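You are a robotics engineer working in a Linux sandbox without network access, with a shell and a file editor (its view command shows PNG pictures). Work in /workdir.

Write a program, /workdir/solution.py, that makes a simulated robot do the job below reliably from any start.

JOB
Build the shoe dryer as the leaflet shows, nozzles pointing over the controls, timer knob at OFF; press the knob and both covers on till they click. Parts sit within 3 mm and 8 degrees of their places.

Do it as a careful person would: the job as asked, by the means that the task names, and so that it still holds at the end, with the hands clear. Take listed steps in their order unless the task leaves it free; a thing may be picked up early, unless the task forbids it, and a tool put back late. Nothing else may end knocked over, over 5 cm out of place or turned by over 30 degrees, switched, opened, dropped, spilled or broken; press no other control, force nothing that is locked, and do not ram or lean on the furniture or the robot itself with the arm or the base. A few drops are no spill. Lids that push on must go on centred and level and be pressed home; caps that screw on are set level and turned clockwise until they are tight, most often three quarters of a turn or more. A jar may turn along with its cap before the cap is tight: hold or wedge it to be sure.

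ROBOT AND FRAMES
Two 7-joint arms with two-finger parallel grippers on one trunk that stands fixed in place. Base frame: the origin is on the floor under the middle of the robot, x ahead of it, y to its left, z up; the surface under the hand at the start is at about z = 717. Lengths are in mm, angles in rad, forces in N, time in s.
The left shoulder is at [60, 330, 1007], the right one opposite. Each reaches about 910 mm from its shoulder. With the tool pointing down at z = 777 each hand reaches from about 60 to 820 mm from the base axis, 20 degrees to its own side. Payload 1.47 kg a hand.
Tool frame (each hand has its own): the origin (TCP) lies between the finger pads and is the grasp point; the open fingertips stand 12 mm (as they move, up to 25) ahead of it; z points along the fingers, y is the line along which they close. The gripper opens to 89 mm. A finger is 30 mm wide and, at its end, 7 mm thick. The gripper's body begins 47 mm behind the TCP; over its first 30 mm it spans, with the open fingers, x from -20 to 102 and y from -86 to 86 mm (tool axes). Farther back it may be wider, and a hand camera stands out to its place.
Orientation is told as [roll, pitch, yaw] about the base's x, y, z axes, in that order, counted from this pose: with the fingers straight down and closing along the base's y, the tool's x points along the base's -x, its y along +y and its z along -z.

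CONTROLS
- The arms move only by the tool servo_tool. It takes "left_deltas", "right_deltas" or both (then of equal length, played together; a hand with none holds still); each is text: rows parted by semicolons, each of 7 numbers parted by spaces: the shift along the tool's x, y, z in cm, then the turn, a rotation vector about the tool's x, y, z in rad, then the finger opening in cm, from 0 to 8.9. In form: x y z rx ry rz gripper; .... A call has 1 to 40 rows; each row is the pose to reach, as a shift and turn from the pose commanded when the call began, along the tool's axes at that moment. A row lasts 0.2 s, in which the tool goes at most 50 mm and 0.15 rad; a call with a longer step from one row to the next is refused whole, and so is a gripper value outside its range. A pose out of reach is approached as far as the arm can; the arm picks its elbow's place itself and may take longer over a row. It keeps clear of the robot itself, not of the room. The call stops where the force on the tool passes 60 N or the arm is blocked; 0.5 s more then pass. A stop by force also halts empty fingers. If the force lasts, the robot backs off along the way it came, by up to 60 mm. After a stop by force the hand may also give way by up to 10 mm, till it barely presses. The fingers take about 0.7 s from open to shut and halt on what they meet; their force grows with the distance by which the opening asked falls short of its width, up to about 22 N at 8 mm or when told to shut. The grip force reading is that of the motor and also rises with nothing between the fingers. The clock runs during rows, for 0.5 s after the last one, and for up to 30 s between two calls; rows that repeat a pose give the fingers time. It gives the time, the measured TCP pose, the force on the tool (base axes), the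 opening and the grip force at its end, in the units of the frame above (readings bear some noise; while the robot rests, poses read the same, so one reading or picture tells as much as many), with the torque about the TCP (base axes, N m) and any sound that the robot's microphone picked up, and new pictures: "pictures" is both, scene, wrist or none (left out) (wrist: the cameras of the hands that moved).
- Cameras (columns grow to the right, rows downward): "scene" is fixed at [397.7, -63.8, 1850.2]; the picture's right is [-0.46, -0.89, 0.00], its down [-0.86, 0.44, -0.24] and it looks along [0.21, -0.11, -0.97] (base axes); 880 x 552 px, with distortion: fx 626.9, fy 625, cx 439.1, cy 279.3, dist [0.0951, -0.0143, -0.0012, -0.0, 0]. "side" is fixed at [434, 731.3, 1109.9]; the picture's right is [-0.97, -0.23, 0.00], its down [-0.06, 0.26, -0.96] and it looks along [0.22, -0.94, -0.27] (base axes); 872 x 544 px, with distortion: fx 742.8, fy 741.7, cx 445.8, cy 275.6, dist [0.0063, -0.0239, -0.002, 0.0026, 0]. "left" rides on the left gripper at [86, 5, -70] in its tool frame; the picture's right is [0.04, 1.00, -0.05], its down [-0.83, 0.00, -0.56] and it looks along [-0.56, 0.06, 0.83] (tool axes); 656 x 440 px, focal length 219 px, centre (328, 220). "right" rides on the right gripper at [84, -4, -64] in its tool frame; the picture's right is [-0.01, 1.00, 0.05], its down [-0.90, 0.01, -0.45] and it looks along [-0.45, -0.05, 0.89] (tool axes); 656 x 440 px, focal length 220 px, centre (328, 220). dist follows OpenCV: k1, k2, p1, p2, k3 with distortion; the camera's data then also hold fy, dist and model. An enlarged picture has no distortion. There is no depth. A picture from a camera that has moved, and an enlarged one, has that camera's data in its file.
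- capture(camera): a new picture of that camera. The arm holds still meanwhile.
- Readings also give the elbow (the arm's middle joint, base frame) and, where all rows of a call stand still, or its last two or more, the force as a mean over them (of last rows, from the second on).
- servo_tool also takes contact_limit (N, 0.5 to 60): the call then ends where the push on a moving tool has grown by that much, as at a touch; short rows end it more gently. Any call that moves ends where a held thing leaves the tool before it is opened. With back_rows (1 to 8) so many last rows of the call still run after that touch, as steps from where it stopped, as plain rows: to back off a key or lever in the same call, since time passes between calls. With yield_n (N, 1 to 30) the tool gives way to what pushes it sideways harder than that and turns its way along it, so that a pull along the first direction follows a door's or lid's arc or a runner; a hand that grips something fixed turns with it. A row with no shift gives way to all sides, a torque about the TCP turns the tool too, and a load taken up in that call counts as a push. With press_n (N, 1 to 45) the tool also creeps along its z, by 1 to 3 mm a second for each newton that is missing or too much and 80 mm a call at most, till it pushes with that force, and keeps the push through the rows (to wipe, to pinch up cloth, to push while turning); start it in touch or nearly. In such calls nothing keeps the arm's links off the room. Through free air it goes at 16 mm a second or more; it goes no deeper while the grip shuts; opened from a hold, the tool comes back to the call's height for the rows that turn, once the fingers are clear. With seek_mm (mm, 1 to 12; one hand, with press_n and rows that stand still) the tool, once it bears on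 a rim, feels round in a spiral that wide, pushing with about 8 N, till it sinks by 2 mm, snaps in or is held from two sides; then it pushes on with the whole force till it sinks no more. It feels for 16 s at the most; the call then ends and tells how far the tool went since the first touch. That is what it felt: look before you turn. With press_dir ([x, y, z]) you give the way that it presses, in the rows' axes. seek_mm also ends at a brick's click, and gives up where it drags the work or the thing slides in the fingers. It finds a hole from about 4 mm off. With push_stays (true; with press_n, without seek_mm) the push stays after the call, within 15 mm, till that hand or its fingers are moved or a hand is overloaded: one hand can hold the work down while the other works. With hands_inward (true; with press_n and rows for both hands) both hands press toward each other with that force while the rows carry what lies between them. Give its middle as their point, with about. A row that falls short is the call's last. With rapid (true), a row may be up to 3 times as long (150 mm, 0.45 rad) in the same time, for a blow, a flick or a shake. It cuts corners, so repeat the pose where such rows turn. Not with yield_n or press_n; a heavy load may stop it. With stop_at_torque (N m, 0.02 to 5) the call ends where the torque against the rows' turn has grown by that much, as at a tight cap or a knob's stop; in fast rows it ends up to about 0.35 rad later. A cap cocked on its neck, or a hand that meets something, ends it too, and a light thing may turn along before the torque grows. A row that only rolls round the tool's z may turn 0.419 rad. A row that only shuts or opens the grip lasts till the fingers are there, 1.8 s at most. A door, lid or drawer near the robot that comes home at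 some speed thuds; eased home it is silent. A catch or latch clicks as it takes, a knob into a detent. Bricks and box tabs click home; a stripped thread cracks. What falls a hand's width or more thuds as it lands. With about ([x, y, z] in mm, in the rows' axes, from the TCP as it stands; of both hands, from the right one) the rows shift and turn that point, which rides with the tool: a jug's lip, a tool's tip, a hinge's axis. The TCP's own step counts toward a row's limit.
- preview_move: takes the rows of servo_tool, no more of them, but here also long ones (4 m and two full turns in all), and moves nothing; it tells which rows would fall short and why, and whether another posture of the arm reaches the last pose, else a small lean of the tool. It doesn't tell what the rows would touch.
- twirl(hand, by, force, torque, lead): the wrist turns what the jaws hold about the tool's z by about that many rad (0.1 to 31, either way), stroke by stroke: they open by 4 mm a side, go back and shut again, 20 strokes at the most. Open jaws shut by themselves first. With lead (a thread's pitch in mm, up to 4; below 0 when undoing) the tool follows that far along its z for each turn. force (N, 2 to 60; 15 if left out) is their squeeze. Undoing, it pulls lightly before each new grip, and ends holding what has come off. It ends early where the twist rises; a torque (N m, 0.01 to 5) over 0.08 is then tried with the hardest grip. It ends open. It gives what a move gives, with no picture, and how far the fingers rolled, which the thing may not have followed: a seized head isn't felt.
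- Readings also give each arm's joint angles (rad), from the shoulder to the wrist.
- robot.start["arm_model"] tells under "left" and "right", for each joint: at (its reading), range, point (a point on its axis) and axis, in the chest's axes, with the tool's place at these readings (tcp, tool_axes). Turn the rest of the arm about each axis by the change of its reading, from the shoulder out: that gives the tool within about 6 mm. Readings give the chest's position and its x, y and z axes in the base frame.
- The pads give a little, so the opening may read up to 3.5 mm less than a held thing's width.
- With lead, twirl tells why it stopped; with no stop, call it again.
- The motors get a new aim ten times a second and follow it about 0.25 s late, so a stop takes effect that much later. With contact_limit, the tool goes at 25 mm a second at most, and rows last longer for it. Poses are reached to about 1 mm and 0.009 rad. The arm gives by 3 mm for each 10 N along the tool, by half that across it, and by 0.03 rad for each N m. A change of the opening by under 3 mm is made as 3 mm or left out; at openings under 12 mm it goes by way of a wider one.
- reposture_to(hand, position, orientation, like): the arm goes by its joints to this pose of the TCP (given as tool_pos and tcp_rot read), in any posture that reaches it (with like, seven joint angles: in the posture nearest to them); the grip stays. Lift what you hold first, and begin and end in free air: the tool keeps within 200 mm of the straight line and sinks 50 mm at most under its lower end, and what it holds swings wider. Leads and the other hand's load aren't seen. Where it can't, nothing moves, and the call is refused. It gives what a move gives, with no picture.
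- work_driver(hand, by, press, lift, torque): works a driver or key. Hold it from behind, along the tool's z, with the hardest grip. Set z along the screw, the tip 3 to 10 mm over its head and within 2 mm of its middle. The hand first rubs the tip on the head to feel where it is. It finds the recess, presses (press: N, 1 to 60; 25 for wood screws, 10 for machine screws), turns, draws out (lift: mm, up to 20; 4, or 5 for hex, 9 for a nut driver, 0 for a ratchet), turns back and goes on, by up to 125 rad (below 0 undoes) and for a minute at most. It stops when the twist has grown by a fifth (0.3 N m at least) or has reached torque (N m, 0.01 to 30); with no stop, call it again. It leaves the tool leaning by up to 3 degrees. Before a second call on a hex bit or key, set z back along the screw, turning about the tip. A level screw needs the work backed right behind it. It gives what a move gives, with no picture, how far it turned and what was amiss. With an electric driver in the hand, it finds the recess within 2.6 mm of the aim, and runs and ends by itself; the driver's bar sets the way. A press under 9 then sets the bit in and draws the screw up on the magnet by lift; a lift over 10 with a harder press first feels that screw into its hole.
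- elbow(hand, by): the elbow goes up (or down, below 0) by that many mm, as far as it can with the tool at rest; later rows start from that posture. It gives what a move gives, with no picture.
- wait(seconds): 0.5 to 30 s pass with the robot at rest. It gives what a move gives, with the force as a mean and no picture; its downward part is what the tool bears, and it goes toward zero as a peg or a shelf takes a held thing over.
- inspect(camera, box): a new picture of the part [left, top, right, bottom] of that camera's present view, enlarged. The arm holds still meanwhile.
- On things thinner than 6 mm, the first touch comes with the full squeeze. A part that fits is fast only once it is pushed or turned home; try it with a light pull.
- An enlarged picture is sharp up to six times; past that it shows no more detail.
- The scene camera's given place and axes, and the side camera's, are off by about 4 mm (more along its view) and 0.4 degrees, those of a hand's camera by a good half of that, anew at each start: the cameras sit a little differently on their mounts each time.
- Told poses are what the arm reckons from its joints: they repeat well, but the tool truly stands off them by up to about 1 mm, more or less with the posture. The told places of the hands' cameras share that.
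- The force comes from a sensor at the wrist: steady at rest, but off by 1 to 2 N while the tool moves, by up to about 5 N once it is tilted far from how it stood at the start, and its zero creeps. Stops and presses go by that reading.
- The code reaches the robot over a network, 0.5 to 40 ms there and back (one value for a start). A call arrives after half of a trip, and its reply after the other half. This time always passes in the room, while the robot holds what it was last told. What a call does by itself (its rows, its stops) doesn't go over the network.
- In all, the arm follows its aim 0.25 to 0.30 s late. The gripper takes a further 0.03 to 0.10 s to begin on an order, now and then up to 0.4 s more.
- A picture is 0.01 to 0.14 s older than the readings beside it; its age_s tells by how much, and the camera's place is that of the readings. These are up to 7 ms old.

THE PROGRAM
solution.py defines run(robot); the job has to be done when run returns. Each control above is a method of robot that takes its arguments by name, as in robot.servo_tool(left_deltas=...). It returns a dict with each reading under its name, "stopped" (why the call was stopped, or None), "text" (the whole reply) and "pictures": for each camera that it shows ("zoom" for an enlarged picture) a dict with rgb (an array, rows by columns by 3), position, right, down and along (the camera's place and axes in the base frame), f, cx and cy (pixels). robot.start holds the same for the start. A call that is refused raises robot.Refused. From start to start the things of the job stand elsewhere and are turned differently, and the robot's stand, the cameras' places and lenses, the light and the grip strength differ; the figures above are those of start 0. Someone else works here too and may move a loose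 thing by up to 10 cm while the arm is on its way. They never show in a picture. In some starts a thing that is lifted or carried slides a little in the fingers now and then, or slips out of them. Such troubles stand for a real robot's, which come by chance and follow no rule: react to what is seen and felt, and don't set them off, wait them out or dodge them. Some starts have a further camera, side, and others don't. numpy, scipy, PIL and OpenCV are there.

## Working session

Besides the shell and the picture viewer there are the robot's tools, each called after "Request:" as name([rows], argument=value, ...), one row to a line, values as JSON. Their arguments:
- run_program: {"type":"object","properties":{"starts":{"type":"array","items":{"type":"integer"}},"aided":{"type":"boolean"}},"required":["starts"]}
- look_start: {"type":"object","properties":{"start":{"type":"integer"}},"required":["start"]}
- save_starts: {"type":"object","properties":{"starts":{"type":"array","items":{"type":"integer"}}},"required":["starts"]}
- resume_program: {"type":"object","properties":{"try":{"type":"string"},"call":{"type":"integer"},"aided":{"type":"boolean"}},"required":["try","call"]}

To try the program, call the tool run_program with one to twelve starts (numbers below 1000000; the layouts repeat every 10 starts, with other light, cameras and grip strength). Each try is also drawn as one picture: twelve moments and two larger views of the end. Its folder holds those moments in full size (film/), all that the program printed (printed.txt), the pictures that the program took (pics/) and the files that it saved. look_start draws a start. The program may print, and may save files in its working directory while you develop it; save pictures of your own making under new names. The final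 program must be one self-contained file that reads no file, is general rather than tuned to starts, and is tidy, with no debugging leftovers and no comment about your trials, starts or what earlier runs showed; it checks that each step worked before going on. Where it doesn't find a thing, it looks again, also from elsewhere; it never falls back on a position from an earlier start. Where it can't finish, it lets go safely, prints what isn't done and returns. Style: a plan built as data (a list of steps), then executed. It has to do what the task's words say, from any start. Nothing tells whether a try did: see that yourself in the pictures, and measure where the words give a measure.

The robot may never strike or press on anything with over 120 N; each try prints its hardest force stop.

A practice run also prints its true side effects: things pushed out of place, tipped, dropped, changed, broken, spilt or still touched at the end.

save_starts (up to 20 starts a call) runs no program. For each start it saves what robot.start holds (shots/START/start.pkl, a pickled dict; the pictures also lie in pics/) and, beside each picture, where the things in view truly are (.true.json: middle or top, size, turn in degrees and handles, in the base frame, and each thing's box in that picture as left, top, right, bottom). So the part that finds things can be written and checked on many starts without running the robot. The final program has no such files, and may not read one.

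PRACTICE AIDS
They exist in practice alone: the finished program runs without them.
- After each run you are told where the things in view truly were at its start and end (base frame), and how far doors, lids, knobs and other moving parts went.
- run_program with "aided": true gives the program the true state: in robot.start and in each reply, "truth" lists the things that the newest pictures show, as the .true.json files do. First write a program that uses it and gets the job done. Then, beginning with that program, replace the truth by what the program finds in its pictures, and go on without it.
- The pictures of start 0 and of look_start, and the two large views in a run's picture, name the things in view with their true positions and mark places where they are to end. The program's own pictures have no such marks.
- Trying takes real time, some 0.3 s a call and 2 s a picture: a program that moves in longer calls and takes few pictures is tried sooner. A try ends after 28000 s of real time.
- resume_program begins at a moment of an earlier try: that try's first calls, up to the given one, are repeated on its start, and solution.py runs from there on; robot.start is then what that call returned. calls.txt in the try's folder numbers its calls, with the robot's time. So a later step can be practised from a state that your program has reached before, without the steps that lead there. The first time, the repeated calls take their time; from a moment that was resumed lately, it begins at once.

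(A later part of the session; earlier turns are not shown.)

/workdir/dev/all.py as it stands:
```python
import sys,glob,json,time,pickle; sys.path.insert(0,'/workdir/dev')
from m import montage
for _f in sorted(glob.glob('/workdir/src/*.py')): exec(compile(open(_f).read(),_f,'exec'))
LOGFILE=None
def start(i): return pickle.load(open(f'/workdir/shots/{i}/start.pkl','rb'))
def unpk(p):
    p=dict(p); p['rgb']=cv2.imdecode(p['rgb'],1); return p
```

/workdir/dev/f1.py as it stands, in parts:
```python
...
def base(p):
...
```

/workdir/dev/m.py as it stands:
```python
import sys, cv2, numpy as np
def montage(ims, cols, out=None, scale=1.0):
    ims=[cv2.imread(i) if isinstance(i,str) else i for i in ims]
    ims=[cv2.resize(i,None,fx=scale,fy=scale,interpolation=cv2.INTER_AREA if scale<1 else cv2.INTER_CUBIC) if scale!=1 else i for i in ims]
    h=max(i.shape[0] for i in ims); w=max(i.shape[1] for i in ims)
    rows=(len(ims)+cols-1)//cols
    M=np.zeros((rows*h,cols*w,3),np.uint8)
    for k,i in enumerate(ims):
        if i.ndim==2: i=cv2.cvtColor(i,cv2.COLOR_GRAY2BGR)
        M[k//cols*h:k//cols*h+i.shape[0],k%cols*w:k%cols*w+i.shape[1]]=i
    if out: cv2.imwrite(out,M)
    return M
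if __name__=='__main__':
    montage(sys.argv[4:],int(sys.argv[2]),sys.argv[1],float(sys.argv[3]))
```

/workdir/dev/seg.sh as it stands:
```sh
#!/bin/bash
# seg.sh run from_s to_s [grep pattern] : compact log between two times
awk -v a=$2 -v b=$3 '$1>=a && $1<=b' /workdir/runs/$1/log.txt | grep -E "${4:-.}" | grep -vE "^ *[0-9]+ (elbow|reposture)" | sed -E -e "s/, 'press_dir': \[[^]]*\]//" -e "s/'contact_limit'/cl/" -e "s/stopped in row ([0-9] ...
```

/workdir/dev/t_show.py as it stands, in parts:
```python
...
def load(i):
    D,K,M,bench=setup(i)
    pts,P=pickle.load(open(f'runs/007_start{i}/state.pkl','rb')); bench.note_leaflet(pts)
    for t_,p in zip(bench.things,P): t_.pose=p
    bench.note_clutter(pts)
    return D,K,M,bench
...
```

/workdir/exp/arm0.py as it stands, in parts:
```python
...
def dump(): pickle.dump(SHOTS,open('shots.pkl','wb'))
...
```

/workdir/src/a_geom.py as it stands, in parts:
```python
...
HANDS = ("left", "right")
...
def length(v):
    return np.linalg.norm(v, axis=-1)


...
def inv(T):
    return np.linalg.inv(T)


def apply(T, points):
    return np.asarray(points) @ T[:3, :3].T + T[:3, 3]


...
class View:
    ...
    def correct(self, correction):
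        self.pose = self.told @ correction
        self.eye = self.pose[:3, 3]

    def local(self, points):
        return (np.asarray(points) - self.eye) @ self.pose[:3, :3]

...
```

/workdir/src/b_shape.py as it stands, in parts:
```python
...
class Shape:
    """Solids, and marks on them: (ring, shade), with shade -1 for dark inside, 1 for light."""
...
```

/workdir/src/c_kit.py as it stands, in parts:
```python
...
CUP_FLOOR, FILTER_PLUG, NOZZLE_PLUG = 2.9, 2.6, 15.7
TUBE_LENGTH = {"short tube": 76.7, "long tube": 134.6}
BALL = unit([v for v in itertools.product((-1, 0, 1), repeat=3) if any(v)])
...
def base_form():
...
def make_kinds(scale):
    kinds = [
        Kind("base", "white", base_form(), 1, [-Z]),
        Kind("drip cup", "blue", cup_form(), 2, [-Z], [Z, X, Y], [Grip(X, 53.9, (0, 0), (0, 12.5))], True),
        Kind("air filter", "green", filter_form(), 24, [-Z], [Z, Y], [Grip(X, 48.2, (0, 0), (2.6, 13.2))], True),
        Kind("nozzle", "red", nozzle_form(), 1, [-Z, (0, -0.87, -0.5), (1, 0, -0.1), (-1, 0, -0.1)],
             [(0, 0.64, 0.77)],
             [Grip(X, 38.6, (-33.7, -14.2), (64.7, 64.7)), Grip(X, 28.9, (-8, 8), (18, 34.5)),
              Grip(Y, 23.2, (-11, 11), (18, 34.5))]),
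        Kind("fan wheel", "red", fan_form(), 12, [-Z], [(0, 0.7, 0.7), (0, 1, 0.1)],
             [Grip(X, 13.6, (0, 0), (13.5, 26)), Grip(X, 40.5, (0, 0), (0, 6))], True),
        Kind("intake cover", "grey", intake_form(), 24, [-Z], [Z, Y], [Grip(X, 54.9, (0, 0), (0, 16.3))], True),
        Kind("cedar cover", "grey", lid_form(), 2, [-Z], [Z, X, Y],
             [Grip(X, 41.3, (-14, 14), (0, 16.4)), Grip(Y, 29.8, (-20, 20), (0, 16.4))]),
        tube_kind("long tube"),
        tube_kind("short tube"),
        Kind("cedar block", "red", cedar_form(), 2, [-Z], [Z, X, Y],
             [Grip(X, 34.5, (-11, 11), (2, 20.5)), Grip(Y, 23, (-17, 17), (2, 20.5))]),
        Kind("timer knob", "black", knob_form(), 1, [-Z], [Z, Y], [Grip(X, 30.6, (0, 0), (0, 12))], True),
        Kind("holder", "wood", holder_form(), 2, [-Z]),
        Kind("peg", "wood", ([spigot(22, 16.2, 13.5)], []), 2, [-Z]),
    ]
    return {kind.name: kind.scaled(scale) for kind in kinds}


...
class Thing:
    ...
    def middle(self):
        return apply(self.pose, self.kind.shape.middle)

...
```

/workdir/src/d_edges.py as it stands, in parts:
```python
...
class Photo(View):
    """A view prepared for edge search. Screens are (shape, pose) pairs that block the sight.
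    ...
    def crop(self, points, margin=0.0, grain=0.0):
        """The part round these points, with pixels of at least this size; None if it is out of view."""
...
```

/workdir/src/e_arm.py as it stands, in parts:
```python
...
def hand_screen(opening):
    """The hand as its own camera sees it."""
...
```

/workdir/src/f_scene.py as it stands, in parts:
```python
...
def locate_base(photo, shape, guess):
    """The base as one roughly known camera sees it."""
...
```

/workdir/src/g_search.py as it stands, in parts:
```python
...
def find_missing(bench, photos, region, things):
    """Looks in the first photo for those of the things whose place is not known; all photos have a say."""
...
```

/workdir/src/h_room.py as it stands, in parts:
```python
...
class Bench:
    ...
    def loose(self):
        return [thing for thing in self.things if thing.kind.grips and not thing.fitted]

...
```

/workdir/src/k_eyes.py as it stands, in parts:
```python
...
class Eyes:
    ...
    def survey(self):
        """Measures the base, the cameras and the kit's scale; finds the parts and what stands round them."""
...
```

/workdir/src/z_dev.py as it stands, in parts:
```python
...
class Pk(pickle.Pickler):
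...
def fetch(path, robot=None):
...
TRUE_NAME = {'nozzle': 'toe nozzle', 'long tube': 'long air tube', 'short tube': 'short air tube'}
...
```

View /workdir/v/a.jpg

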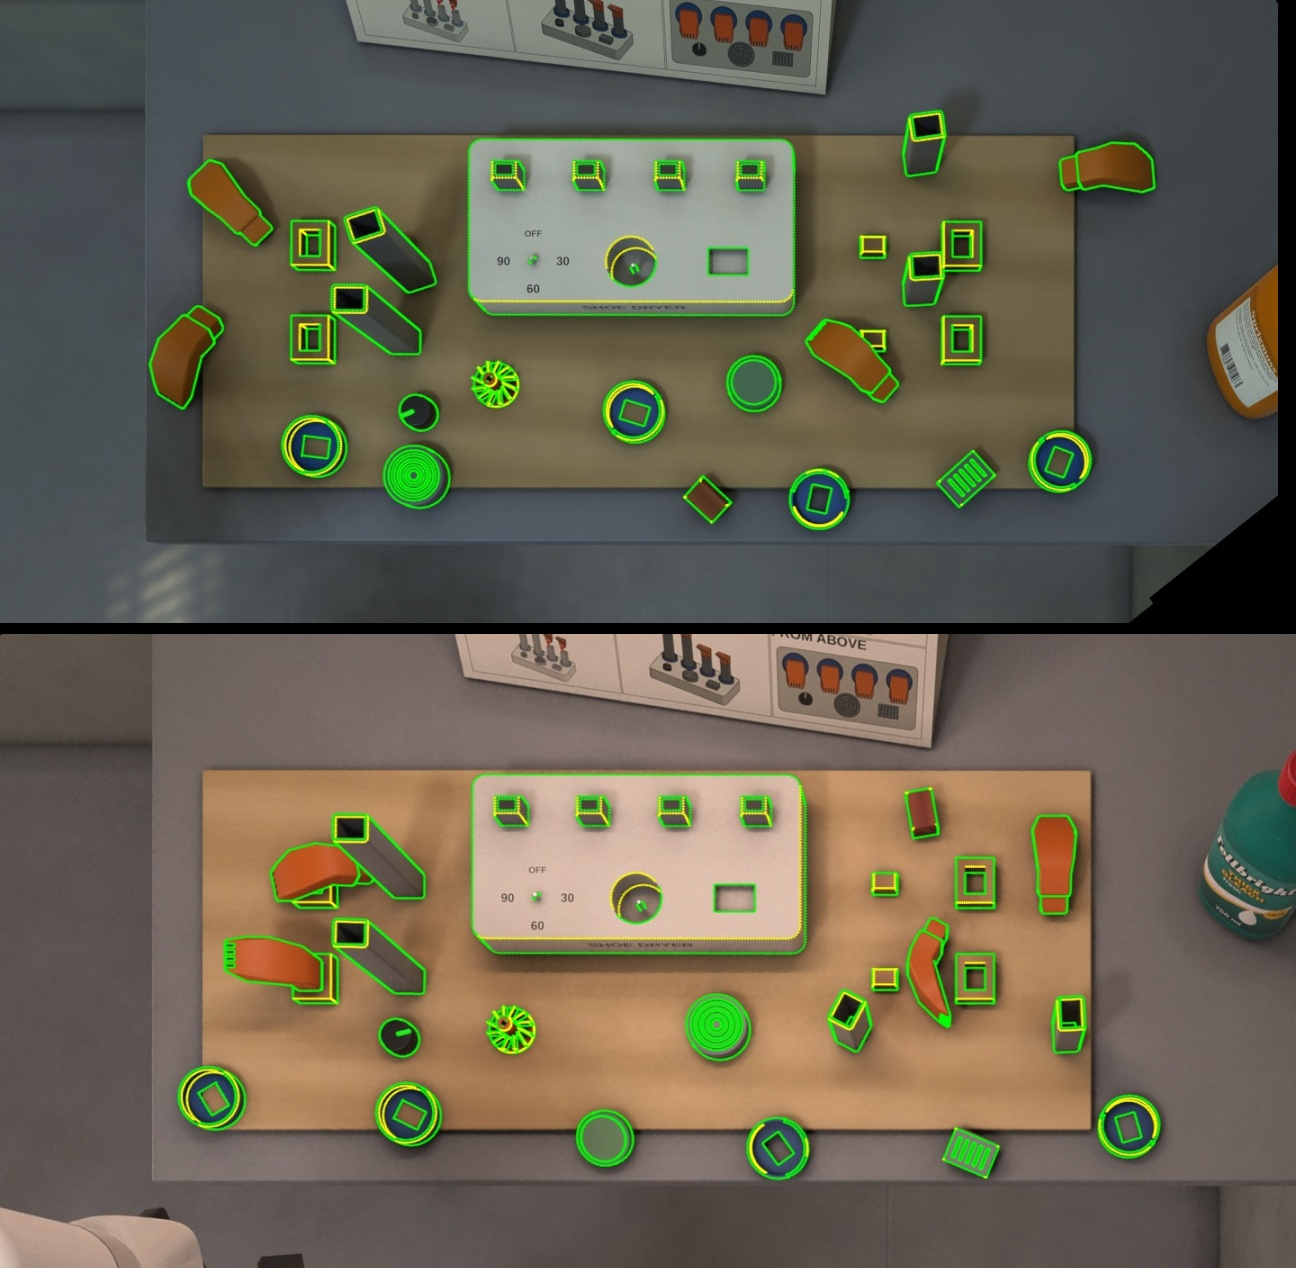

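```bash
cd /workdir && python3 dev/m.py v/a.jpg 2 1 runs/016_start12/ov/126_*.jpg runs/016_start12/ov/113_*.jpg runs/016_start15/ov/110_*.jpg runs/016_start19/ov/137_*.jpg; cat src/d_edges.py
```

```text
# ======================================================================================
# Fitting shapes to the edges in pictures
# ======================================================================================

OPPONENT = np.array([[0.33, 0.34, 0.33], [1.3, -1.3, 0.0], [0.55, 0.55, -1.1]], np.float32)


class Photo(View):
    """A view prepared for edge search. Screens are (shape, pose) pairs that block the sight.

    Pure black stands for places that the picture does not cover.
    """

    def __init__(self, picture, correction=None, screens=(), error=0.2, palette=None):
        super().__init__(picture, correction)
        self.screens, self.error, self.palette = list(screens), error, palette
        self._blurred = {}

    def crop(self, points, margin=0.0, grain=0.0):
        """The part round these points, with pixels of at least this size; None if it is out of view."""
        points = points[self.local(points)[:, 2] > 20]
        if not len(points):
            return None
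        own = self.grain(points.mean(0))
        pixels = self.project(points)
        low, high = np.clip([pixels.min(0) - margin / own, pixels.max(0) + margin / own], 0, self.size).astype(int)
        shrink = min(1.0, own / max(grain, 1e-6))
        if (high - low).min() * shrink < 12:
            return None
        part = copy.copy(self)
        part.rgb = cv2.resize(self.rgb[low[1]:high[1], low[0]:high[0]], None, None, shrink, shrink, cv2.INTER_AREA)
        part.f, part.centre = self.f * shrink, (self.centre - low + 0.5) * shrink - 0.5
        part.size, part._blurred = np.array(part.rgb.shape[1::-1]), {}
        return part

    def blurred(self, sigma):
        level = max(0, int(round(2 * np.log2(max(sigma, 0.1) / 0.8))))
        if level not in self._blurred:
            self._blurred[level] = cv2.GaussianBlur(self.rgb.astype(np.float32), (0, 0), 0.8 * 2 ** (level / 2))
        return self._blurred[level]

    def open_to(self, points, others=()):
        """Which points lie in the picture with nothing known before them."""
        pixels = self.project(points)
        clear = self.shows(pixels, 3) & (self.local(points)[:, 2] > 10)
        clear[clear] = self.rgb[tuple(pixels[clear, ::-1].astype(int).T)].any(1)
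        for shape, T in [*self.screens, *others]:
            back = inv(T)
            clear[clear] = ~shape.hides(apply(back, self.eye), apply(back, points[clear]))
        return clear

    def lines_of(self, shape, T, others=()):
        index, trust = shape.lines_seen(apply(inv(T), self.eye))
        clear = self.open_to(apply(T, shape.points[index]), others)
        return index[clear], trust[clear]

    def match(self, shape, T, index, reach):
        """For each line point, the nearest good edge within reach (mm).

        Gives the normal of the plane through the eye and that edge, and the edge's clearness.
        """
        points, tangents = apply(T, shape.points[index]), shape.tangents[index] @ T[:3, :3].T
        pixels = self.project(points)
        along = unit(self.project(points + 0.1 * tangents) - pixels)
        across = along[:, ::-1] * [1, -1]
        aside = unit(np.cross(points - self.eye, tangents))
        per_mm = np.abs(np.sum((self.project(points + aside) - pixels) * across, 1))
        step = np.maximum(reach * per_mm / 8, 0.3)
        sigma = max(0.8, 0.8 * np.median(step))
        slots = np.arange(-9, 10)
        centres = pixels[:, None] + (step[:, None] * slots)[..., None] * across[:, None]
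        image = self.blurred(sigma)

        def tone(ahead, beside):
            at = (centres + sigma * (ahead * along + beside * across)[:, None]).astype(np.float32)
            return cv2.remap(image, at, None, cv2.INTER_LINEAR, borderMode=cv2.BORDER_REPLICATE)

        a, b, c, d = tone(1.5, 1), tone(-1.5, 1), tone(1.5, -1), tone(-1.5, -1)
        level = (a + d).mean(1, keepdims=True) / 2 + 18
        rise, drift = (a + b - c - d) / (2 * level) @ OPPONENT.T, (a + c - b - d) / (3 * level) @ OPPONENT.T
        strength = np.maximum(length(rise) - length(drift), 0)
        strength *= shape.shade[index, None] * rise[..., 0] >= 0
        before, here, after = strength[:, :-2], strength[:, 1:-1], strength[:, 2:]
        clearness = here ** 2 / (here ** 2 + 0.035 ** 2) * ((here >= before) & (here > after))
        best = np.argmax(clearness * here ** 0.35 * np.exp(-0.5 * (slots[1:-1] / 5.5) ** 2), 1)
        rows = np.arange(len(index))
        before, here, after = before[rows, best], here[rows, best], after[rows, best]
        fine = np.clip((after - before) / np.maximum(2 * (2 * here - before - after), 1e-6), -0.5, 0.5)
        found = pixels + ((slots[1:-1][best] + fine) * step)[:, None] * across
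        return unit(np.cross(self.rays(found), tangents)), clearness[rows, best]

    def grain(self, point):
        """The size of a pixel at this point."""
        return self.local(point)[2] / self.f


@dataclass
class Fit:
    pose: np.ndarray
    support: float      # share of the lines in sight that lie on an edge
    seen: float         # length of the lines in sight
    doubt: float        # standard error of the place, in its worst direction


def nudged(T, step, about):
    return shifted(turned(T, step[3:], about), step[:3])


def edge_support(shape, T, photos, lines, least_slack=0.55):
    good = total = 0.0
    for photo, (index, trust) in zip(photos, lines):
        if len(index):
            slack = max(least_slack, 1.1 * photo.grain(T[:3, 3]), photo.error)
            planes, clearness = photo.match(shape, T, index, 1.8 * slack)
            miss = np.sum(planes * (apply(T, shape.points[index]) - photo.eye), 1)
            good += np.sum(trust * clearness / (1 + (miss / slack) ** 4))
            total += trust.sum()
    return good / max(total, 1.0), total * shape.spacing


def fit_shape(shape, T, photos, stiffness, others=(), reaches=(4, 2.5, 1.5, 1, 0.7), prior=None):
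    """Moves the pose T till the shape's lines lie on the photos' edges.

    A spring of this 6 x 6 stiffness (shift of the middle, then turn) ties it to the prior.
    """
    prior = T if prior is None else prior
    lines, lines_at, information = None, T, stiffness
    for reach in reaches:
        if lines is None or np.dot(gap(T, lines_at), (1, 40)) > 2:
            lines, lines_at = [photo.lines_of(shape, T, others) for photo in photos], T
        found = [(shape.points[index], trust, *photo.match(shape, T, index, reach), photo)
                 for photo, (index, trust) in zip(photos, lines) if len(index)]
        if not found:
            break
        own = np.vstack([f[0] for f in found])
        planes = np.vstack([f[2] for f in found])
        levels = np.concatenate([f[2] @ f[4].eye for f in found])
        noise = np.concatenate([np.full(len(f[0]), np.hypot(f[4].error, 0.5 * f[4].grain(T[:3, 3]))) for f in found])
        trust = np.concatenate([f[1] * f[3] for f in found]) * shape.spacing / 8 / noise ** 2
        for width in (0.6, 0.4, 0.3):
            points, middle = apply(T, own), apply(T, shape.middle)
            miss = np.sum(planes * points, 1) - levels
            weight = trust / (1 + (miss / np.maximum(width * reach, 1.5 * noise)) ** 2) ** 2 / max(1, reach) ** 2
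            slope = np.hstack([planes, np.cross(points - middle, planes)])
            strain = np.r_[middle - apply(prior, shape.middle), rotvec(T[:3, :3] @ prior[:3, :3].T)]
            information = slope.T @ (slope * weight[:, None]) + stiffness
            T = nudged(T, -np.linalg.solve(information, slope.T @ (weight * miss) + stiffness @ strain), middle)
    if lines is None or np.dot(gap(T, lines_at), (1, 40)) > 1:
        lines = [photo.lines_of(shape, T, others) for photo in photos]
    doubt = np.sqrt(np.linalg.eigvalsh(np.linalg.inv(information)[:3, :3]).max())
    return Fit(T, *edge_support(shape, T, photos, lines), doubt)


def spring(shift, turn, axes=np.eye(3)):
    """Stiffness for these standard errors (mm, degrees) along and about the given axes."""
    frame = np.kron(np.eye(2), axes)
    errors = np.r_[np.broadcast_to(shift, 3), np.radians(np.broadcast_to(turn, 3))]
    return frame @ np.diag(errors ** -2.0) @ frame.T
```

View /workdir/v/a.jpg

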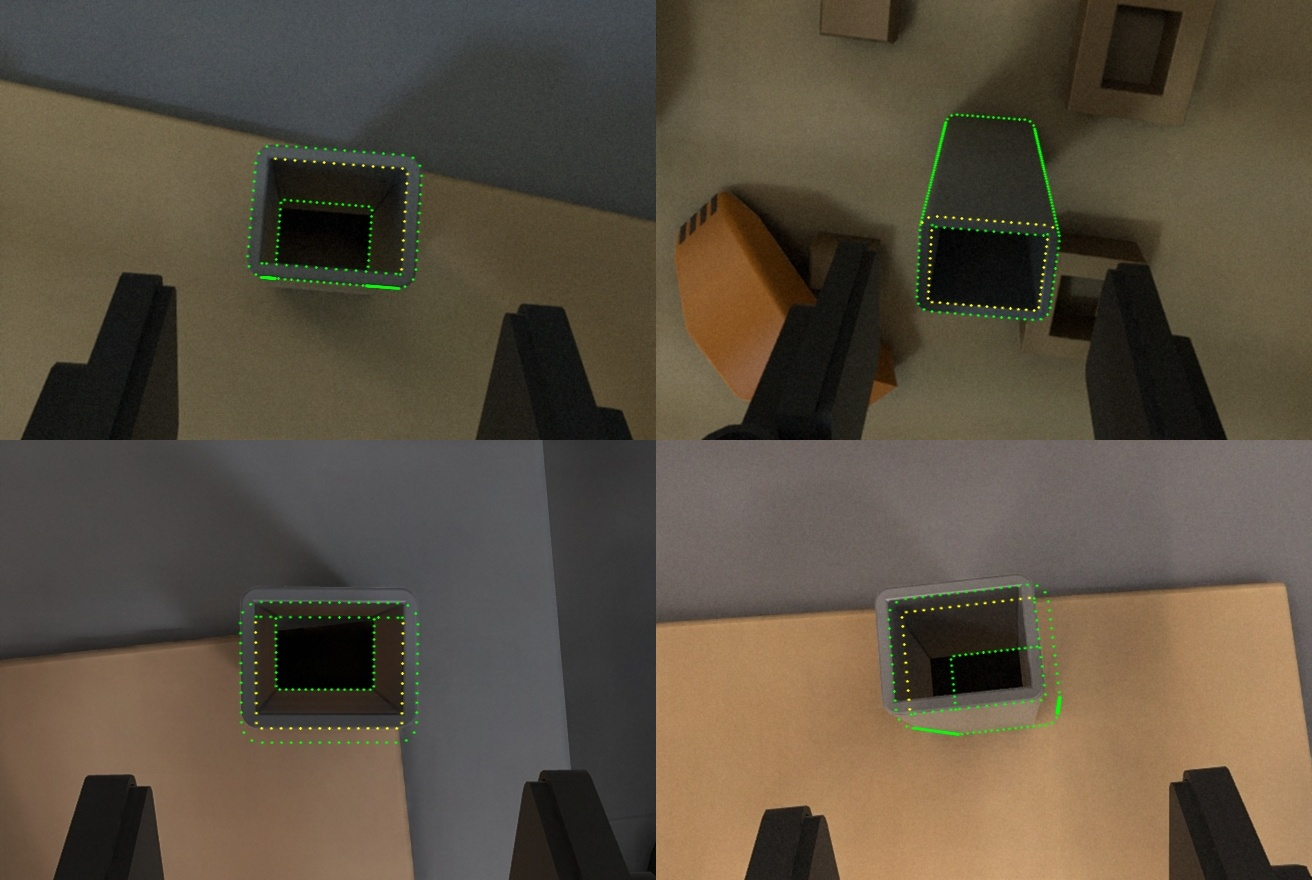

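```bash
cd /workdir && for r in 18 19 15; do echo == $r; grep -E "knob" runs/016_start$r/log.txt | grep -vE "==== turn [1-9]" | cut -c1-200 | head -$((r==18?22:11)); done
```

```text
== 18
 269 MOVE timer knob left cost 5.74 lean 30>30 w 29.52 open [46. 39.] tips [0.  9.2 9.9] from [534.2  70.4 711.4] yaw -66.5 tilt 0.0 to seat [739.8  61.1 763.5] yaw -87.0 tilt 0.0 short 0
 274   close timer knob 0.95 163.20 0.75 [-0.32 -1.94 -2.37] [533.9  68.5 709. ] yaw -67.7 tilt 1.0 25 
 274 TROUBLE the timer knob cannot be put in place as it lies
 281   review timer knob False 0.88 163.20 [0.44 2.14 0.  ]
 441      found timer knob True 1 0.65 80.00 [673.2 362.3 733.8] yaw -30.8 tilt 101.9
 533      found timer knob True 1 0.52 120.00 [601.  366.6 731.3] yaw -120.1 tilt 78.5
 553      found timer knob False 1 0.64 24.00 [740.5 183.5 719.4] yaw 90.4 tilt 0.0
 553      found timer knob False 1 0.64 24.00 [740.5 183.5 719.4] yaw 0.4 tilt 0.0
 553      found timer knob False 1 0.54 24.00 [740.5 183.5 719.4] yaw 157.9 tilt 0.0
 554      found timer knob True 1 0.98 38.40 [738.3 188.3 734.1] yaw -86.5 tilt 90.0
 583      found timer knob False 1 0.68 35.20 [ 886.6 -382.8  721. ] yaw -171.5 tilt 6.4
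 584      found timer knob True 1 0.84 51.20 [ 891.1 -392.1  734.2] yaw 39.0 tilt 88.5
 584 TROUBLE no timer knob can be found and taken
 605      found timer knob True 1 0.51 88.00 [612.3 366.5 726.1] yaw 58.7 tilt 90.0
 617      found timer knob False 1 0.75 22.40 [740.4 183.2 719.4] yaw -21.7 tilt 0.0
 617      found timer knob False 1 0.74 22.40 [740.4 183.4 719.4] yaw 90.4 tilt 0.0
 617      found timer knob False 1 0.60 27.20 [740.2 187.1 719.4] yaw 156.7 tilt 0.0
 618      found timer knob True 1 0.73 33.60 [741.7 183.  736.9] yaw -156.2 tilt 176.3
 618      found timer knob True 1 0.73 33.60 [741.7 183.  736.9] yaw -66.3 tilt 176.3
 646      found timer knob True 1 0.80 54.40 [ 890.8 -391.9  734.1] yaw 37.7 tilt 90.0
 646 TROUBLE no timer knob can be found and taken
 660      found timer knob True 1 0.51 120.00 [601.  366.5 731.2] yaw -120.0 tilt 78.1
== 19
 132      found timer knob False 0 0.58 76.80 [ 565.8 -173.   712.5] yaw 114.4 tilt 5.3
 295 MOVE timer knob left cost 5.08 lean 10>10 w 29.88 open [46. 39.] tips [-3.1  5.5  4.7] from [569.1 354.2 719.1] yaw -155.4 tilt 0.0 to seat [702.3 244.1 763.8] yaw -79.4 tilt 0.0 short 0
 297   close timer knob 0.80 163.20 0.65 [-2.11 -3.11 -2.11] [567.  351.1 717. ] yaw -155.9 tilt 0.6 33 
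 298 TROUBLE the timer knob cannot be put in place as it lies
 303   review timer knob False 0.81 163.20 [ 2.4   4.05 -0.  ]
 446   review timer knob False 0.79 163.20 [ 0.11  0.02 -0.  ]
 448 MOVE timer knob left cost 4.17 lean 0>0 w 29.88 open [46. 39.] tips [0.  0.  4.7] from [569.4 355.1 717. ] yaw -155.8 tilt 0.6 to seat [702.3 244.1 763.8] yaw -79.4 tilt 0.0 short 0
 451   close timer knob 0.80 163.20 0.56 [-2.47 -3.85 -0.25] [566.9 351.3 716.8] yaw -155.6 tilt 0.6 64 
 451 MOVE timer knob left cost 3.71 lean 0>0 w 29.88 open [46. 39.] tips [0.  0.  4.7] from [566.9 351.3 716.8] yaw -155.6 tilt 0.6 to seat [702.3 244.1 763.8] yaw -79.4 tilt 0.0 short 0
 457   in hand timer knob 0.87 150.40 0.48 [ 1.81 -0.25 -0.15] [0.39 0.04 0.1 ] 65 
 464   in hand timer knob 0.92 300.80 0.36 [-0.57  0.41 -0.17] [-0.02 -0.24  0.22] 67 
== 15
 342 MOVE timer knob left cost 3.95 lean 0>0 w 30.02 open [46. 39.] tips [0.  0.  1.8] from [500.7 343.7 724.3] yaw -105.5 tilt 0.1 to seat [694.6 250.  769.2] yaw -80.1 tilt 0.0 short 0
 346   close timer knob 0.04 166.40 2.18 [0.62 1.81 0.21] [501.3 345.5 724.5] yaw -100.0 tilt 1.3 35 
 347      found timer knob True 1 0.93 51.52 [547.3 301.3 742.5] yaw -69.7 tilt 174.7
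 347      found timer knob True 1 0.91 48.00 [547.  302.3 724.3] yaw -135.4 tilt 0.0
 347      found timer knob True 1 0.52 52.80 [546.8 293.5 739.3] yaw 35.9 tilt 90.0
 347 TROUBLE the timer knob is not where it was seen
 353      found timer knob False 1 0.65 166.40 [568.6 283.7 724.3] yaw -107.6 tilt 0.0
 353      found timer knob False 1 0.65 166.40 [568.6 283.7 724.3] yaw -107.6 tilt 0.0
 353      found timer knob False 1 0.64 166.40 [568.5 283.7 724.3] yaw -107.6 tilt 0.0
 354      found timer knob True 1 0.65 166.40 [568.6 283.7 724.3] yaw -107.6 tilt 0.0
 354 MOVE timer knob left cost 3.74 lean 0>0 w 30.02 open [46. 39.] tips [0.  0.  1.8] from [568.6 283.7 724.3] yaw -107.6 tilt 0.0 to seat [694.6 250.  769.2] yaw -80.1 tilt 0.0 short 0
```

```bash
cd /workdir && cat > dev/t_acc.py <<'E'
exec(open('/workdir/dev/all.py').read())
import os
for run in sys.argv[1:]:
    s=int(run.split('start')[1])
    w,=fetch(sorted(glob.glob(f'/workdir/runs/{run}/ck/0*.pkl'))[0]); b=w.bench
    tr=json.load(open(glob.glob(f'/workdir/shots/{s}/pics/*scene*.true.json')[0]))
    tr=tr['things'] if isinstance(tr,dict) else tr
    out=[]
    for t in b.loose():
        if t.pose is None: out.append(t.kind.name+' MISSING'); continue
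        same=[u for u in tr if u['name']==TRUE_NAME.get(t.kind.name,t.kind.name) and 'centre' in u]
        if not same: continue
        u=min(same,key=lambda u: length(t.middle-u['centre']))
        out.append((round(t.middle[1]), t.kind.name[:5], (t.middle-u['centre']).round(1).tolist(), round(float(t.support),2)))
    print(run, '; '.join('%s %s %s %s'%o for o in sorted(out)))
E
python3 dev/t_acc.py 016_start19 016_start12 016_start18
```

```text
016_start19 -295 drip  [-6.4, 2.2, 0.2] 0.91; -225 short [-5.2, 1.0, -0.4] 0.91; -186 nozzl [-5.5, -0.3, -0.3] 0.88; -104 nozzl [-4.1, 1.8, -0.8] 0.73; -64 cedar [-3.2, -0.9, -0.0] 0.93; -39 short [-2.9, 2.1, -0.4] 0.87; 8 drip  [-1.8, 3.8, 0.2] 0.93; 78 intak [-1.2, 2.5, -0.3] 0.94; 159 air f [-0.3, 3.5, -0.3] 0.72; 260 fan w [0.9, 2.6, -0.2] 0.74; 334 drip  [2.0, 4.0, -0.8] 0.92; 358 long  [2.5, 2.3, -1.2] 0.95; 374 long  [2.7, 1.0, -1.2] 0.96; 444 nozzl [3.2, 1.8, -0.1] 0.73; 456 nozzl [3.2, 1.7, 0.1] 0.83; 508 drip  [3.8, 4.7, -0.8] 0.91
016_start12 -435 drip  [-0.7, -0.3, 0.2] 0.94; -432 nozzl [-0.6, 0.5, 1.6] 0.93; -287 short [-0.3, -0.2, -0.1] 0.92; -268 short [-0.7, 0.2, -0.1] 0.83; -240 nozzl [-0.1, -0.2, 0.6] 0.78; -231 drip  [-0.8, -0.4, 0.7] 0.93; -157 air f [0.1, -0.2, 0.1] 0.87; -134 cedar [-0.6, -0.4, 0.2] 0.9; -57 drip  [-0.6, -0.1, 0.2] 0.92; 69 fan w [-0.1, -0.3, 0.7] 0.73; 122 intak [-0.3, -0.4, 0.6] 0.96; 154 long  [-0.2, -0.9, 0.7] 0.93; 156 long  [-0.1, -1.2, 0.7] 0.93; 216 drip  [-0.2, -0.9, 0.2] 0.93; 324 nozzl [-1.1, -0.5, 1.7] 0.88; 337 nozzl [-1.5, -4.1, 6.4] 0.9
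016_start18 -399 nozzl [0.4, -0.9, 2.6] 0.77; -390 short [0.0, -2.0, -0.6] 0.77; -381 drip  [-0.8, 0.6, -0.6] 0.92; -292 cedar [-0.3, -0.2, -0.9] 0.92; -272 short [0.0, -1.1, -0.6] 0.82; -267 nozzl [1.6, -0.1, -6.1] 0.65; -192 drip  [-0.0, 1.0, -0.6] 0.87; -35 air f [1.5, -0.3, -0.7] 0.76; -24 intak [0.6, 0.7, -0.4] 0.89; 151 drip  [2.8, 0.5, -0.0] 0.9; 183 long  [2.3, 0.3, -0.7] 0.89; 188 long  [3.0, -0.2, -0.7] 0.89; 274 nozzl [2.6, -0.0, -0.8] 0.72; 282 nozzl [3.2, 0.6, -0.1] 0.84; 293 fan w [3.3, 0.8, -0.1] 0.77; 374 drip  [4.2, 0.0, -0.8] 0.92
```

```bash
cd /workdir && grep -h sightings runs/016_*/log.txt | cut -c1-220; grep -E "  seat base" runs/016_start19/log.txt | head -6 | cut -c1-150;  grep -E "  seat base" runs/016_start18/log.txt | head -4 | cut -c1-150; sed -n '/^def find_base/,/^def edge_points/p' src/f_scene.py
```

```text
  81 sightings [('l', 0.91), ('l', 0.89), ('l', 0.93), ('r', 0.92), ('r', 0.9), ('r', 0.88), ('l', 0.33), ('l', 0.9), ('r', 0.0), ('s', 0.94)]
  83 sightings [('l', 0.91), ('l', 0.92), ('l', 0.9), ('r', 0.87), ('r', 0.89), ('r', 0.85), ('l', 0.92), ('r', 0.86), ('r', 0.04), ('s', 0.93)]
  87 sightings [('l', 0.91), ('l', 0.91), ('l', 0.92), ('r', 0.94), ('r', 0.93), ('r', 0.9), ('l', 0.0), ('l', 0.9), ('r', 0.88), ('s', 0.93)]
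  92 sightings [('l', 0.89), ('l', 0.87), ('l', 0.84), ('r', 0.87), ('r', 0.87), ('r', 0.81), ('l', 0.89), ('r', 0.86), ('r', 0.0), ('s', 0.94)]
  80 sightings [('l', 0.87), ('l', 0.87), ('l', 0.87), ('r', 0.9), ('r', 0.9), ('r', 0.89), ('l', 0.95), ('l', 0.88), ('r', 0.45), ('s', 0.93)]
 195   seat base 0.92 1609.50 0.09 [ 2.09 -0.17 -2.25] [0.04 0.43 0.02] 9
 204   seat base 0.92 1786.50 0.09 [ 2.24 -0.14 -2.14] [-0.06  0.45  0.02] 11
 247   seat base 0.90 1787.00 0.08 [-0.59 -0.56 -2.01] [ 0.66 -0.02  0.09] 18
 255   seat base 0.92 1900.50 0.08 [-0.42 -0.44 -1.87] [0.67 0.03 0.14] 20
 278   seat base 0.88 1612.00 0.09 [-0.59 -0.86 -2.08] [0.59 0.21 0.06] 27
 287   seat base 0.89 1668.00 0.09 [-0.28 -0.78 -1.66] [0.59 0.33 0.07] 29
 175   seat base 0.91 1782.00 0.07 [ 1.35  0.57 -1.21] [0.19 0.38 0.06] 4
 183   seat base 0.92 1965.00 0.07 [ 0.96  0.69 -1.63] [0.17 0.41 0.06] 6
 219   seat base 0.94 1422.50 0.11 [-0.86 -1.82 -1.36] [ 0.15 -0.18  0.16] 12
 230   seat base 0.92 1552.00 0.10 [-0.81 -1.62 -1.28] [ 0.14 -0.19  0.1 ] 14
def find_base(photo, board, shape):
    """The base is the large white patch on the board; its edges tell which way round it stands."""
    rgb = photo.blurred(0.8)
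    red, blue, light = hues(rgb, np.median(rgb, (0, 1)))
    over_board = outline_mask(photo, board.corners(25, BASE_HEIGHT))
    plain = over_board & (np.hypot(red, blue) < 0.2)
    white = ndimage.binary_fill_holes(plain & (light > np.percentile(light[plain], 85) - 0.25))
    grain = photo.grain(board.pose[:3, 3])
    patch = largest_patch(cv2.morphologyEx(white.astype(np.uint8), cv2.MORPH_OPEN, disc(40 / grain)), "base")
    top = Slab.over(photo.on_level(pixels_of(patch), board.z + BASE_HEIGHT))
    fits = [fit_shape(shape, top.pose @ spin(angle) @ pose(Y * aside), [photo], spring(30, (0.1, 0.1, 10)),
                      reaches=(9, 6, 4, 4, 3, 2)) for angle in (0, np.pi) for aside in (0, 7)]
    best = max(fits, key=lambda fit: fit.support)
    if best.support < 0.5:
        raise Trouble("the base is not in sight")
    log('base in scene', [round(f.support, 2) for f in fits], show(best.pose))  #DEV
    return pose(photo.on_level(photo.project(best.pose[:3, 3]), top.z), best.pose[:3, :3])


def mosaic(robot, camera, lens, points, zoom):
    """One enlarged picture of the region round these points, put together from several."""
    wanted = outline_mask(lens, points)
    left, top, width, height = cv2.boundingRect(wanted.astype(np.uint8))
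    counts = np.ceil(np.array([width, height]) / (lens.size / zoom - 8)).astype(int)
    matrix = np.diag([zoom * lens.f, zoom * lens.f, 1.0])
    matrix[:2, 2] = zoom * (lens.centre - [left, top])
    size = (int(zoom * width), int(zoom * height))
    whole, weights = np.zeros((*size[::-1], 3), np.float32), np.full(size[::-1], 1e-6, np.float32)
    columns = np.linspace(left, left + width, counts[0] + 1).astype(int)
    rows = np.linspace(top, top + height, counts[1] + 1).astype(int)
    for (x0, x1), (y0, y1) in itertools.product(zip(columns, columns[1:]), zip(rows, rows[1:])):
        if wanted[y0:y1, x0:x1].mean() > 0.02:
            frame = np.clip([x0 - 4, y0 - 4, x1 + 4, y1 + 4], 0, np.tile(lens.size, 2))
            tile = View(robot.inspect(camera=camera, box=frame.tolist())["pictures"]["zoom"])
            own = np.array([[tile.f, 0, tile.centre[0]], [0, tile.f, tile.centre[1]], [0, 0, 1]])
            warp = matrix @ lens.told[:3, :3].T @ tile.told[:3, :3] @ inv(own)
            inward = np.minimum.outer(*(np.minimum(np.arange(n), np.arange(n)[::-1]) for n in tile.size[::-1]))
            weight = cv2.warpPerspective(inward.astype(np.float32), warp, size)
            whole += weight[..., None] * cv2.warpPerspective(tile.rgb, warp, size, flags=cv2.INTER_CUBIC)
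            weights += weight
    right, down, along, position = lens.told[:3].T
    return {"rgb": whole / weights[..., None] + 0.5, "covered": weights[..., None] > 1,
            "position": position, "right": right, "down": down, "along": along,
            "f": matrix[0, 0], "cx": matrix[0, 2] + 0.5, "cy": matrix[1, 2] + 0.5}


# ======================================================================================
# Several views together: the cameras' true places, and what stands round the work
# ======================================================================================

def locate_base(photo, shape, guess):
    """The base as one roughly known camera sees it."""
    best = Fit(guess, 0.0, 0.0, np.inf)
    coarse, loose = photo.crop(apply(guess, shape.corners), 60, 1.0), spring(25, 2)
    for offset in sorted(itertools.product((0, 18, -18), repeat=3), key=length):
        if coarse is not None and best.support < 0.8:
            rough = fit_shape(shape, shifted(guess, offset), [coarse], loose, reaches=(12, 9, 6, 4, 2.5))
            best = max(best, fit_shape(shape, rough.pose, [photo], loose, reaches=(2.5, 1.5, 1, 0.7, 0.7)),
                       key=lambda fit: fit.support)
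    return best


def calibrate(sightings, guess):
    """The base's pose, the kit's scale and each camera's correction, from (camera, photo, fit) triples."""
    marks = np.vstack([oblong(250, 110, 0), [(*at, SPIGOT_HEIGHT) for at in SPIGOTS]])
    cameras = sorted({camera for camera, _, _ in sightings})
    seen = [photo.local(apply(fit.pose, marks)) for _, photo, fit in sightings]
    errors = np.concatenate([[4, 4, 8, 0.007, 0.007, 0.007] if camera == "scene" else [2.5] * 3 + [0.005] * 3
                             for camera in cameras])

    def unpack(x):
        steps = (x[5:] * errors).reshape(-1, 6)
        return (pose(x[:3], rot(Z * x[3])), x[4],
                {camera: pose(step[:3], rot(step[3:])) for camera, step in zip(cameras, steps)})

    def misses(x):
        base, scale, corrections = unpack(x)
        found = [np.cross(apply(inv(photo.told @ corrections[camera]) @ base, scale * marks), unit(points)).ravel()
                 for (camera, photo, _), points in zip(sightings, seen)]
        return np.r_[np.concatenate(found) / 0.25, x[5:]]

    first = np.r_[guess[:3, 3], heading(guess[:, 0]), 1, np.zeros(len(errors))]
    solution = least_squares(misses, first, loss="soft_l1", f_scale=2.0, x_scale="jac")
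    log('calibrated', solution.x[:5].round(3).tolist(), 'rms', 0.25 * solution.fun.std(), (solution.x[5:] * errors * np.tile([1, 1, 1, 57, 57, 57], len(cameras))).round(1))  #DEV
    log('   per view', (0.25 * solution.fun[:24 * len(seen)].reshape(-1, 24).std(1)).round(2))  #DEV
    return unpack(solution.x)


def edge_points(photo, neighbours):
```

```bash
cd /workdir && dev/seg.sh 016_start18 269 445 "MOVE|TROUBLE|turn|close|review|stopped|heard" 170 | head -50
```

```text
 269 review air filter True 0.60 326.40 [-0.25 -0.03 -0. ]
 269 review fan wheel True 0.00 0.00 [0. 0. 0.]
 269 ==== turn 3 call 219 done 3 missing ['holder', 'peg', 'peg']
 269 MOVE timer knob left cost 5.74 lean 30>30 w 29.52 open [46. 39.] tips [0. 9.2 9.9] from [534.2 70.4 711.4] yaw -66.5 tilt 0.0 to seat [739.8 61.1 763.5] yaw -87.0 ti
 274 close timer knob 0.95 163.20 0.75 [-0.32 -1.94 -2.37] [533.9 68.5 709. ] yaw -67.7 tilt 1.0 25 
 274 TROUBLE the timer knob cannot be put in place as it lies
 281 review timer knob False 0.88 163.20 [0.44 2.14 0. ]
 281 ==== turn 4 call 235 done 3 missing ['holder', 'peg', 'peg']
 281 MOVE cedar cover right cost 3.80 lean 10>10 w 39.84 open [56. 49.] tips [0. 0. 8.] from [ 611.1 -159.1 719.4] yaw 113.0 tilt 0.1 to seat [ 748.7 -105.9 763.5] yaw 93
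 285 close cedar cover 0.01 396.16 2.15 [-2.1 -0.64 0.12] [ 609. -159.7 719.5] yaw 116.0 tilt 0.0 27 
 285 MOVE cedar cover right cost 3.05 lean 9>10 w 39.84 open [56. 49.] tips [0. 0. 8.] from [ 651. -204. 719.3] yaw 117.5 tilt 0.1 to seat [ 748.7 -105.9 763.5] yaw 93.0 
 287 close cedar cover 0.10 396.16 1.56 [-0.88 0.88 0.31] [ 650.2 -203.1 719.6] yaw 117.2 tilt 1.6 28 
 287 MOVE cedar cover right cost 3.69 lean 9>10 w 39.84 open [56. 49.] tips [ 0. -5. 14.] from [ 666.7 -222.6 719.2] yaw 117.4 tilt 0.1 to seat [ 748.7 -105.9 763.5] yaw 
 288 close cedar cover 0.96 386.56 0.41 [-0.47 -0.02 -1.07] [ 666.3 -222.6 718.1] yaw 117.4 tilt 0.5 29 
 288 MOVE cedar cover right cost 4.33 lean 30>30 w 28.75 open [45. 38.] tips [ 5. 0. 12.5] from [ 666.3 -222.6 718.1] yaw 117.4 tilt 0.5 to seat [ 748.7 -105.9 763.5] yaw
 292 close cedar cover 0.96 396.48 0.62 [-2.12 0. -0.43] [ 664.2 -222.6 717.7] yaw 117.5 tilt 0.5 30 
 292 MOVE cedar cover right cost 3.84 lean 30>30 w 28.75 open [45. 38.] tips [ 5. 0. 12.5] from [ 664.2 -222.6 717.7] yaw 117.5 tilt 0.5 to seat [ 748.7 -105.9 763.5] yaw
 323 #277 r 14 {cl: 3} at [ 752.2 -105. 807.4] err [ 0.1 0.1 13.1] 0.001 o 0.00 F [-0.1 0.1 1. ] elb 8 STOP10 touch
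 332 #280 r 4 {'press_n': 33} at [ 751.8 -105.2 804.9] err [ 3.2 1. 20.2] 0.007 o 0.00 F [-8.8 -2.9 34.8] elb 9 ['heard: snap']
 344 review cedar cover True 0.93 396.16 [ 0.2 -0.15 0.01]
 344 review cedar block True 0.00 0.00 [0. 0. 0.]
 345 ==== turn 5 call 296 done 4 missing ['holder', 'peg', 'peg']
 346 MOVE intake cover right cost 4.09 lean 19>30 w 52.96 open [69. 62.] tips [-10.3 0. 10.1] from [541.2 -24.3 716.3] yaw -1.3 tilt 10.6 to seat [744.2 -22.5 763.5] yaw 
 350 close intake cover 0.57 956.80 0.60 [3.72 0.72 1.35] [544.9 -23.6 717.6] yaw -1.5 tilt 9.9 40 TRUE off [4.6 0.9 0.9] yaw -164.0 tilt 12
 351 MOVE intake cover right cost 3.58 lean 16>30 w 52.96 open [69. 62.] tips [-10.3 0. 10.1] from [547.3 -25.4 717.7] yaw -0.4 tilt 13.1 to seat [744.2 -22.5 763.5] yaw 
 379 #328 r 14 {cl: 3} at [744.8 -22.6 807.2] err [ 0.2 -0. 12.7] 0.002 o 0.00 F [-0.3 -0.2 0.9] elb 11 STOP11 touch
 392 #332 r 4 {'press_n': 39} at [744.2 -23.1 805.9] err [ 3.4 1.2 28. ] 0.007 o 0.00 F [-2. -1.1 3.8] elb 14 STOP4 the arm was blocked (hand on something outside)['heard
 400 review air filter True 0.00 0.00 [0. 0. 0.]
 400 review fan wheel True 0.00 0.00 [0. 0. 0.]
 400 review intake cover True 0.97 953.60 [0.24 0.09 0.01]
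 401 ==== turn 6 call 345 done 5 missing ['holder', 'peg', 'peg']
 406 #350 l 14 {cl: 3} at [534.2 68.5 753.4] err [ 0.4 -0.1 15.6] 0.003 o 0.00 F [-0.3 0.3 -0.2] elb 2 STOP10 touch
 409 #351 l 16 {'press_n': 4} at [472.2 102.2 746.6] err [-0.7 -0.1 -6.8] 0.000 o 0.00 F [-0.2 0.4 -0.5] elb 2 ['heard: thud, thud']
 418 ==== turn 7 call 360 done 5 missing ['timer knob', 'holder', 'peg', 'peg']
```

```bash
cd /workdir && grep -hE "calibrated|per view" runs/016_*/log.txt | cut -c1-220; ls runs/016_start19/pics | head -50 | tr '\n' ' '; cat runs/016_start19/pics/$(ls runs/016_start19/pics | grep json | grep -v true | sed -n 6p) | head -c 600; du -sh runs; df -h /workdir | tail -1
```

```text
  82 calibrated [753.489, 87.571, 784.433, -1.489, 0.985] rms 0.28 [ 0.5  1.6 -4.5 -0.  -0.2 -0.2  0.8  0.1 -6.7 -0.1 -0.   0.1 -1.9  0.3 -2.8 -0.1 -0.2 -0.1]
  82    per view [0.18 0.11 0.4  0.15 0.4  0.2  0.14 0.02]
  83 calibrated [791.467, -33.021, 764.983, -1.399, 0.958] rms 0.23 [-0.4  1.  -5.6  0.   0.  -0.1 -1.8 -1.   3.7 -0.1 -0.1 -0.2 -1.7 -0.4 -5.2 -0.1  0.2  0.2]
  83    per view [0.09 0.27 0.41 0.19 0.19 0.16 0.08 0.18 0.06]
  87 calibrated [744.532, 172.423, 769.165, -1.398, 0.981] rms 0.15 [-1.3  0.3  1.5  0.   0.   0.3  0.1  1.6  0.  -0.2 -0.2  0.1 -0.1 -0.2 -2.3 -0.1  0.2 -0. ]
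  87    per view [0.18 0.21 0.09 0.13 0.21 0.14 0.08 0.02 0.03]
  92 calibrated [779.457, -20.596, 763.474, -1.518, 0.965] rms 0.42 [-0.1  0.2  3.3  0.  -0.   0.3  2.1 -4.6 -1.  -0.6 -0.4  0.3  0.9 -1.7 -5.3  0.3  0.5  0. ]
  92    per view [0.22 0.49 0.27 0.36 0.84 0.47 0.11 0.11 0.03]
  80 calibrated [752.907, 167.423, 763.756, -1.386, 0.977] rms 1.40 [ 1.2 -0.4  0.7 -0.6 -0.3  0.7  3.5  0.   4.3  0.2 -0.1  0.8 -0.8  1.2  2.3 -0.1  0.2  0.9]
  80    per view [0.39 0.39 0.28 0.13 0.3  0.21 3.66 0.84 0.04]
000_left.json 000_left.png 000_right.json 000_right.png 000_scene.json 000_scene.png 000_side.json 000_side.png 014_scene.json 014_scene.png 019_left.json 019_left.png 025_left.json 025_left.png 034_left.json 034_left.png 044_left.json 044_left.png 046_left.json 046_left.png 048_left.json 048_left.png 051_left.json 051_left.png 057_left.json 057_left.png 059_left.json 059_left.png 062_left.json 062_left.png 065_left.json 065_left.png 078_right.json 078_right.png 085_right.json 085_right.png 096_right.json 096_right.png 104_right.json 104_right.png 106_right.json 106_right.png 109_right.json 109_right.png 111_right.json 111_right.png 115_scene.json 115_scene.png 116_zoom.json 116_zoom.png {"position": [797.7, 193.1, 1045.4], "right": [0.0979, -0.989, 0.1102], "down": [-0.9813, -0.0776, 0.176], "along": [-0.1656, -0.1254, -0.9782], "f": 224.7, "cx": 328.0, "cy": 220.0, "age_s": 0.043}2.4G	runs
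/dev/vda        252G  3.9G   78G   5% /
```

```bash
cd /workdir && ls runs/*/ck/survey.pkl | tr '\n' ' '; cat > dev/t_cal_prep.py <<'E'
exec(open('/workdir/dev/all.py').read())
import os
def load_pic(f):
    p=json.load(open(f[:-4]+'.json')); p['rgb']=cv2.imread(f)[...,::-1]; return p
shape=Shape(*base_form(), spacing=2.5)
os.makedirs('/workdir/dev/cal',exist_ok=True)
for f in sorted(glob.glob('/workdir/runs/*/ck/survey.pkl')):
    run=f.split('/')[3]
    if os.path.exists(f'/workdir/dev/cal/{run}.pkl'): continue
    try: eyes, whole, pts = fetch(f)
    except Exception as e: print(run, e); continue
    b=eyes.bench; guess=b.base.pose
    out=[]
    for g in sorted(glob.glob(f'/workdir/runs/{run}/pics/*.png')):
        n,cam=os.path.basename(g)[:-4].split('_')
        if cam=='zoom': break
        if int(n)==0 or cam not in HANDS: continue
        pic=load_pic(g); arm=eyes.arms[HANDS.index(cam)]
        ph=Photo(pic); ph.screens=[(hand_screen(0), ph.told@inv(arm.mount))]
        out.append((cam,ph,locate_base(ph,shape,guess)))
    whole.correct(np.eye(4)); ph=whole.crop(apply(guess,shape.corners),50)
    out.append(('scene',ph,locate_base(ph,shape,guess)))
    whole.correct(eyes.correction)
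    find_missing(b,[whole],eyes.everywhere,[t for t in b.things if t.kind.name in ('drip cup','short tube','long tube','air filter','intake cover')])
    things=[(t.kind.name, whole.local(t.middle)) for t in b.loose() if t.pose is not None]
    for c,ph,fit in out: ph.rgb=None; ph._blurred={}; ph.screens=[]; ph.palette=None
    with open(f'/workdir/dev/cal/{run}.pkl','wb') as o: Pk(o).dump((out,guess,things))
    print(run,[(c[0],round(float(fit.support),2),int(fit.seen),round(float(fit.doubt),1)) for c,_,fit in out if fit.support>0.6], flush=True)
E
python3 dev/t_cal_prep.py 2>&1 | cut -c1-420 | tail -6
```

```text
runs/008_start13/ck/survey.pkl runs/012_start0/ck/survey.pkl runs/012_start13/ck/survey.pkl runs/015_start15/ck/survey.pkl runs/016_start11/ck/survey.pkl runs/016_start12/ck/survey.pkl runs/016_start15/ck/survey.pkl runs/016_start18/ck/survey.pkl runs/016_start19/ck/survey.pkl 016_start15 [('l', 0.91, 1839, 0.2), ('l', 0.91, 1914, 0.2), ('l', 0.92, 1926, 0.2), ('l', 0.89, 2072, 0.4), ('l', 0.9, 2174, 0.4), ('l', 0.9, 2125, 0.5), ('l', 0.88, 2087, 0.5), ('r', 0.94, 1902, 0.2), ('r', 0.93, 1841, 0.3), ('r', 0.9, 2013, 0.5), ('s', 0.93, 2143, 0.3)]
  55      found short tube False 0 0.57 250.24 [814.8 -53.  762.1] yaw 3.1 tilt 6.1
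  55      found short tube False 0 0.55 337.28 [ 607.1 -147.3  720.6] yaw 23.1 tilt 4.5
016_start18 [('l', 0.89, 1918, 0.2), ('l', 0.88, 1933, 0.2), ('l', 0.84, 2023, 0.3), ('l', 0.87, 1516, 0.6), ('l', 0.88, 1446, 0.7), ('l', 0.89, 1857, 0.6), ('l', 0.88, 2041, 0.5), ('r', 0.87, 1961, 0.2), ('r', 0.86, 1908, 0.2), ('r', 0.81, 2031, 0.4), ('r', 0.85, 2165, 0.4), ('r', 0.86, 2174, 0.4), ('r', 0.86, 2165, 0.5), ('r', 0.85, 2167, 0.5), ('s', 0.94, 2187, 0.3)]
  58      found air filter False 1 0.72 329.60 [517.7 159.6 716.9] yaw -7.7 tilt 16.5
016_start19 [('l', 0.87, 1923, 0.2), ('l', 0.88, 2040, 0.2), ('l', 0.87, 2036, 0.2), ('l', 0.95, 110, 21.9), ('l', 0.96, 111, 21.8), ('l', 0.87, 2072, 0.5), ('l', 0.88, 2177, 0.4), ('l', 0.88, 2176, 0.5), ('l', 0.84, 2125, 0.5), ('r', 0.9, 1883, 0.2), ('r', 0.9, 1832, 0.3), ('r', 0.89, 2082, 0.3), ('s', 0.93, 2211, 0.5)]
```

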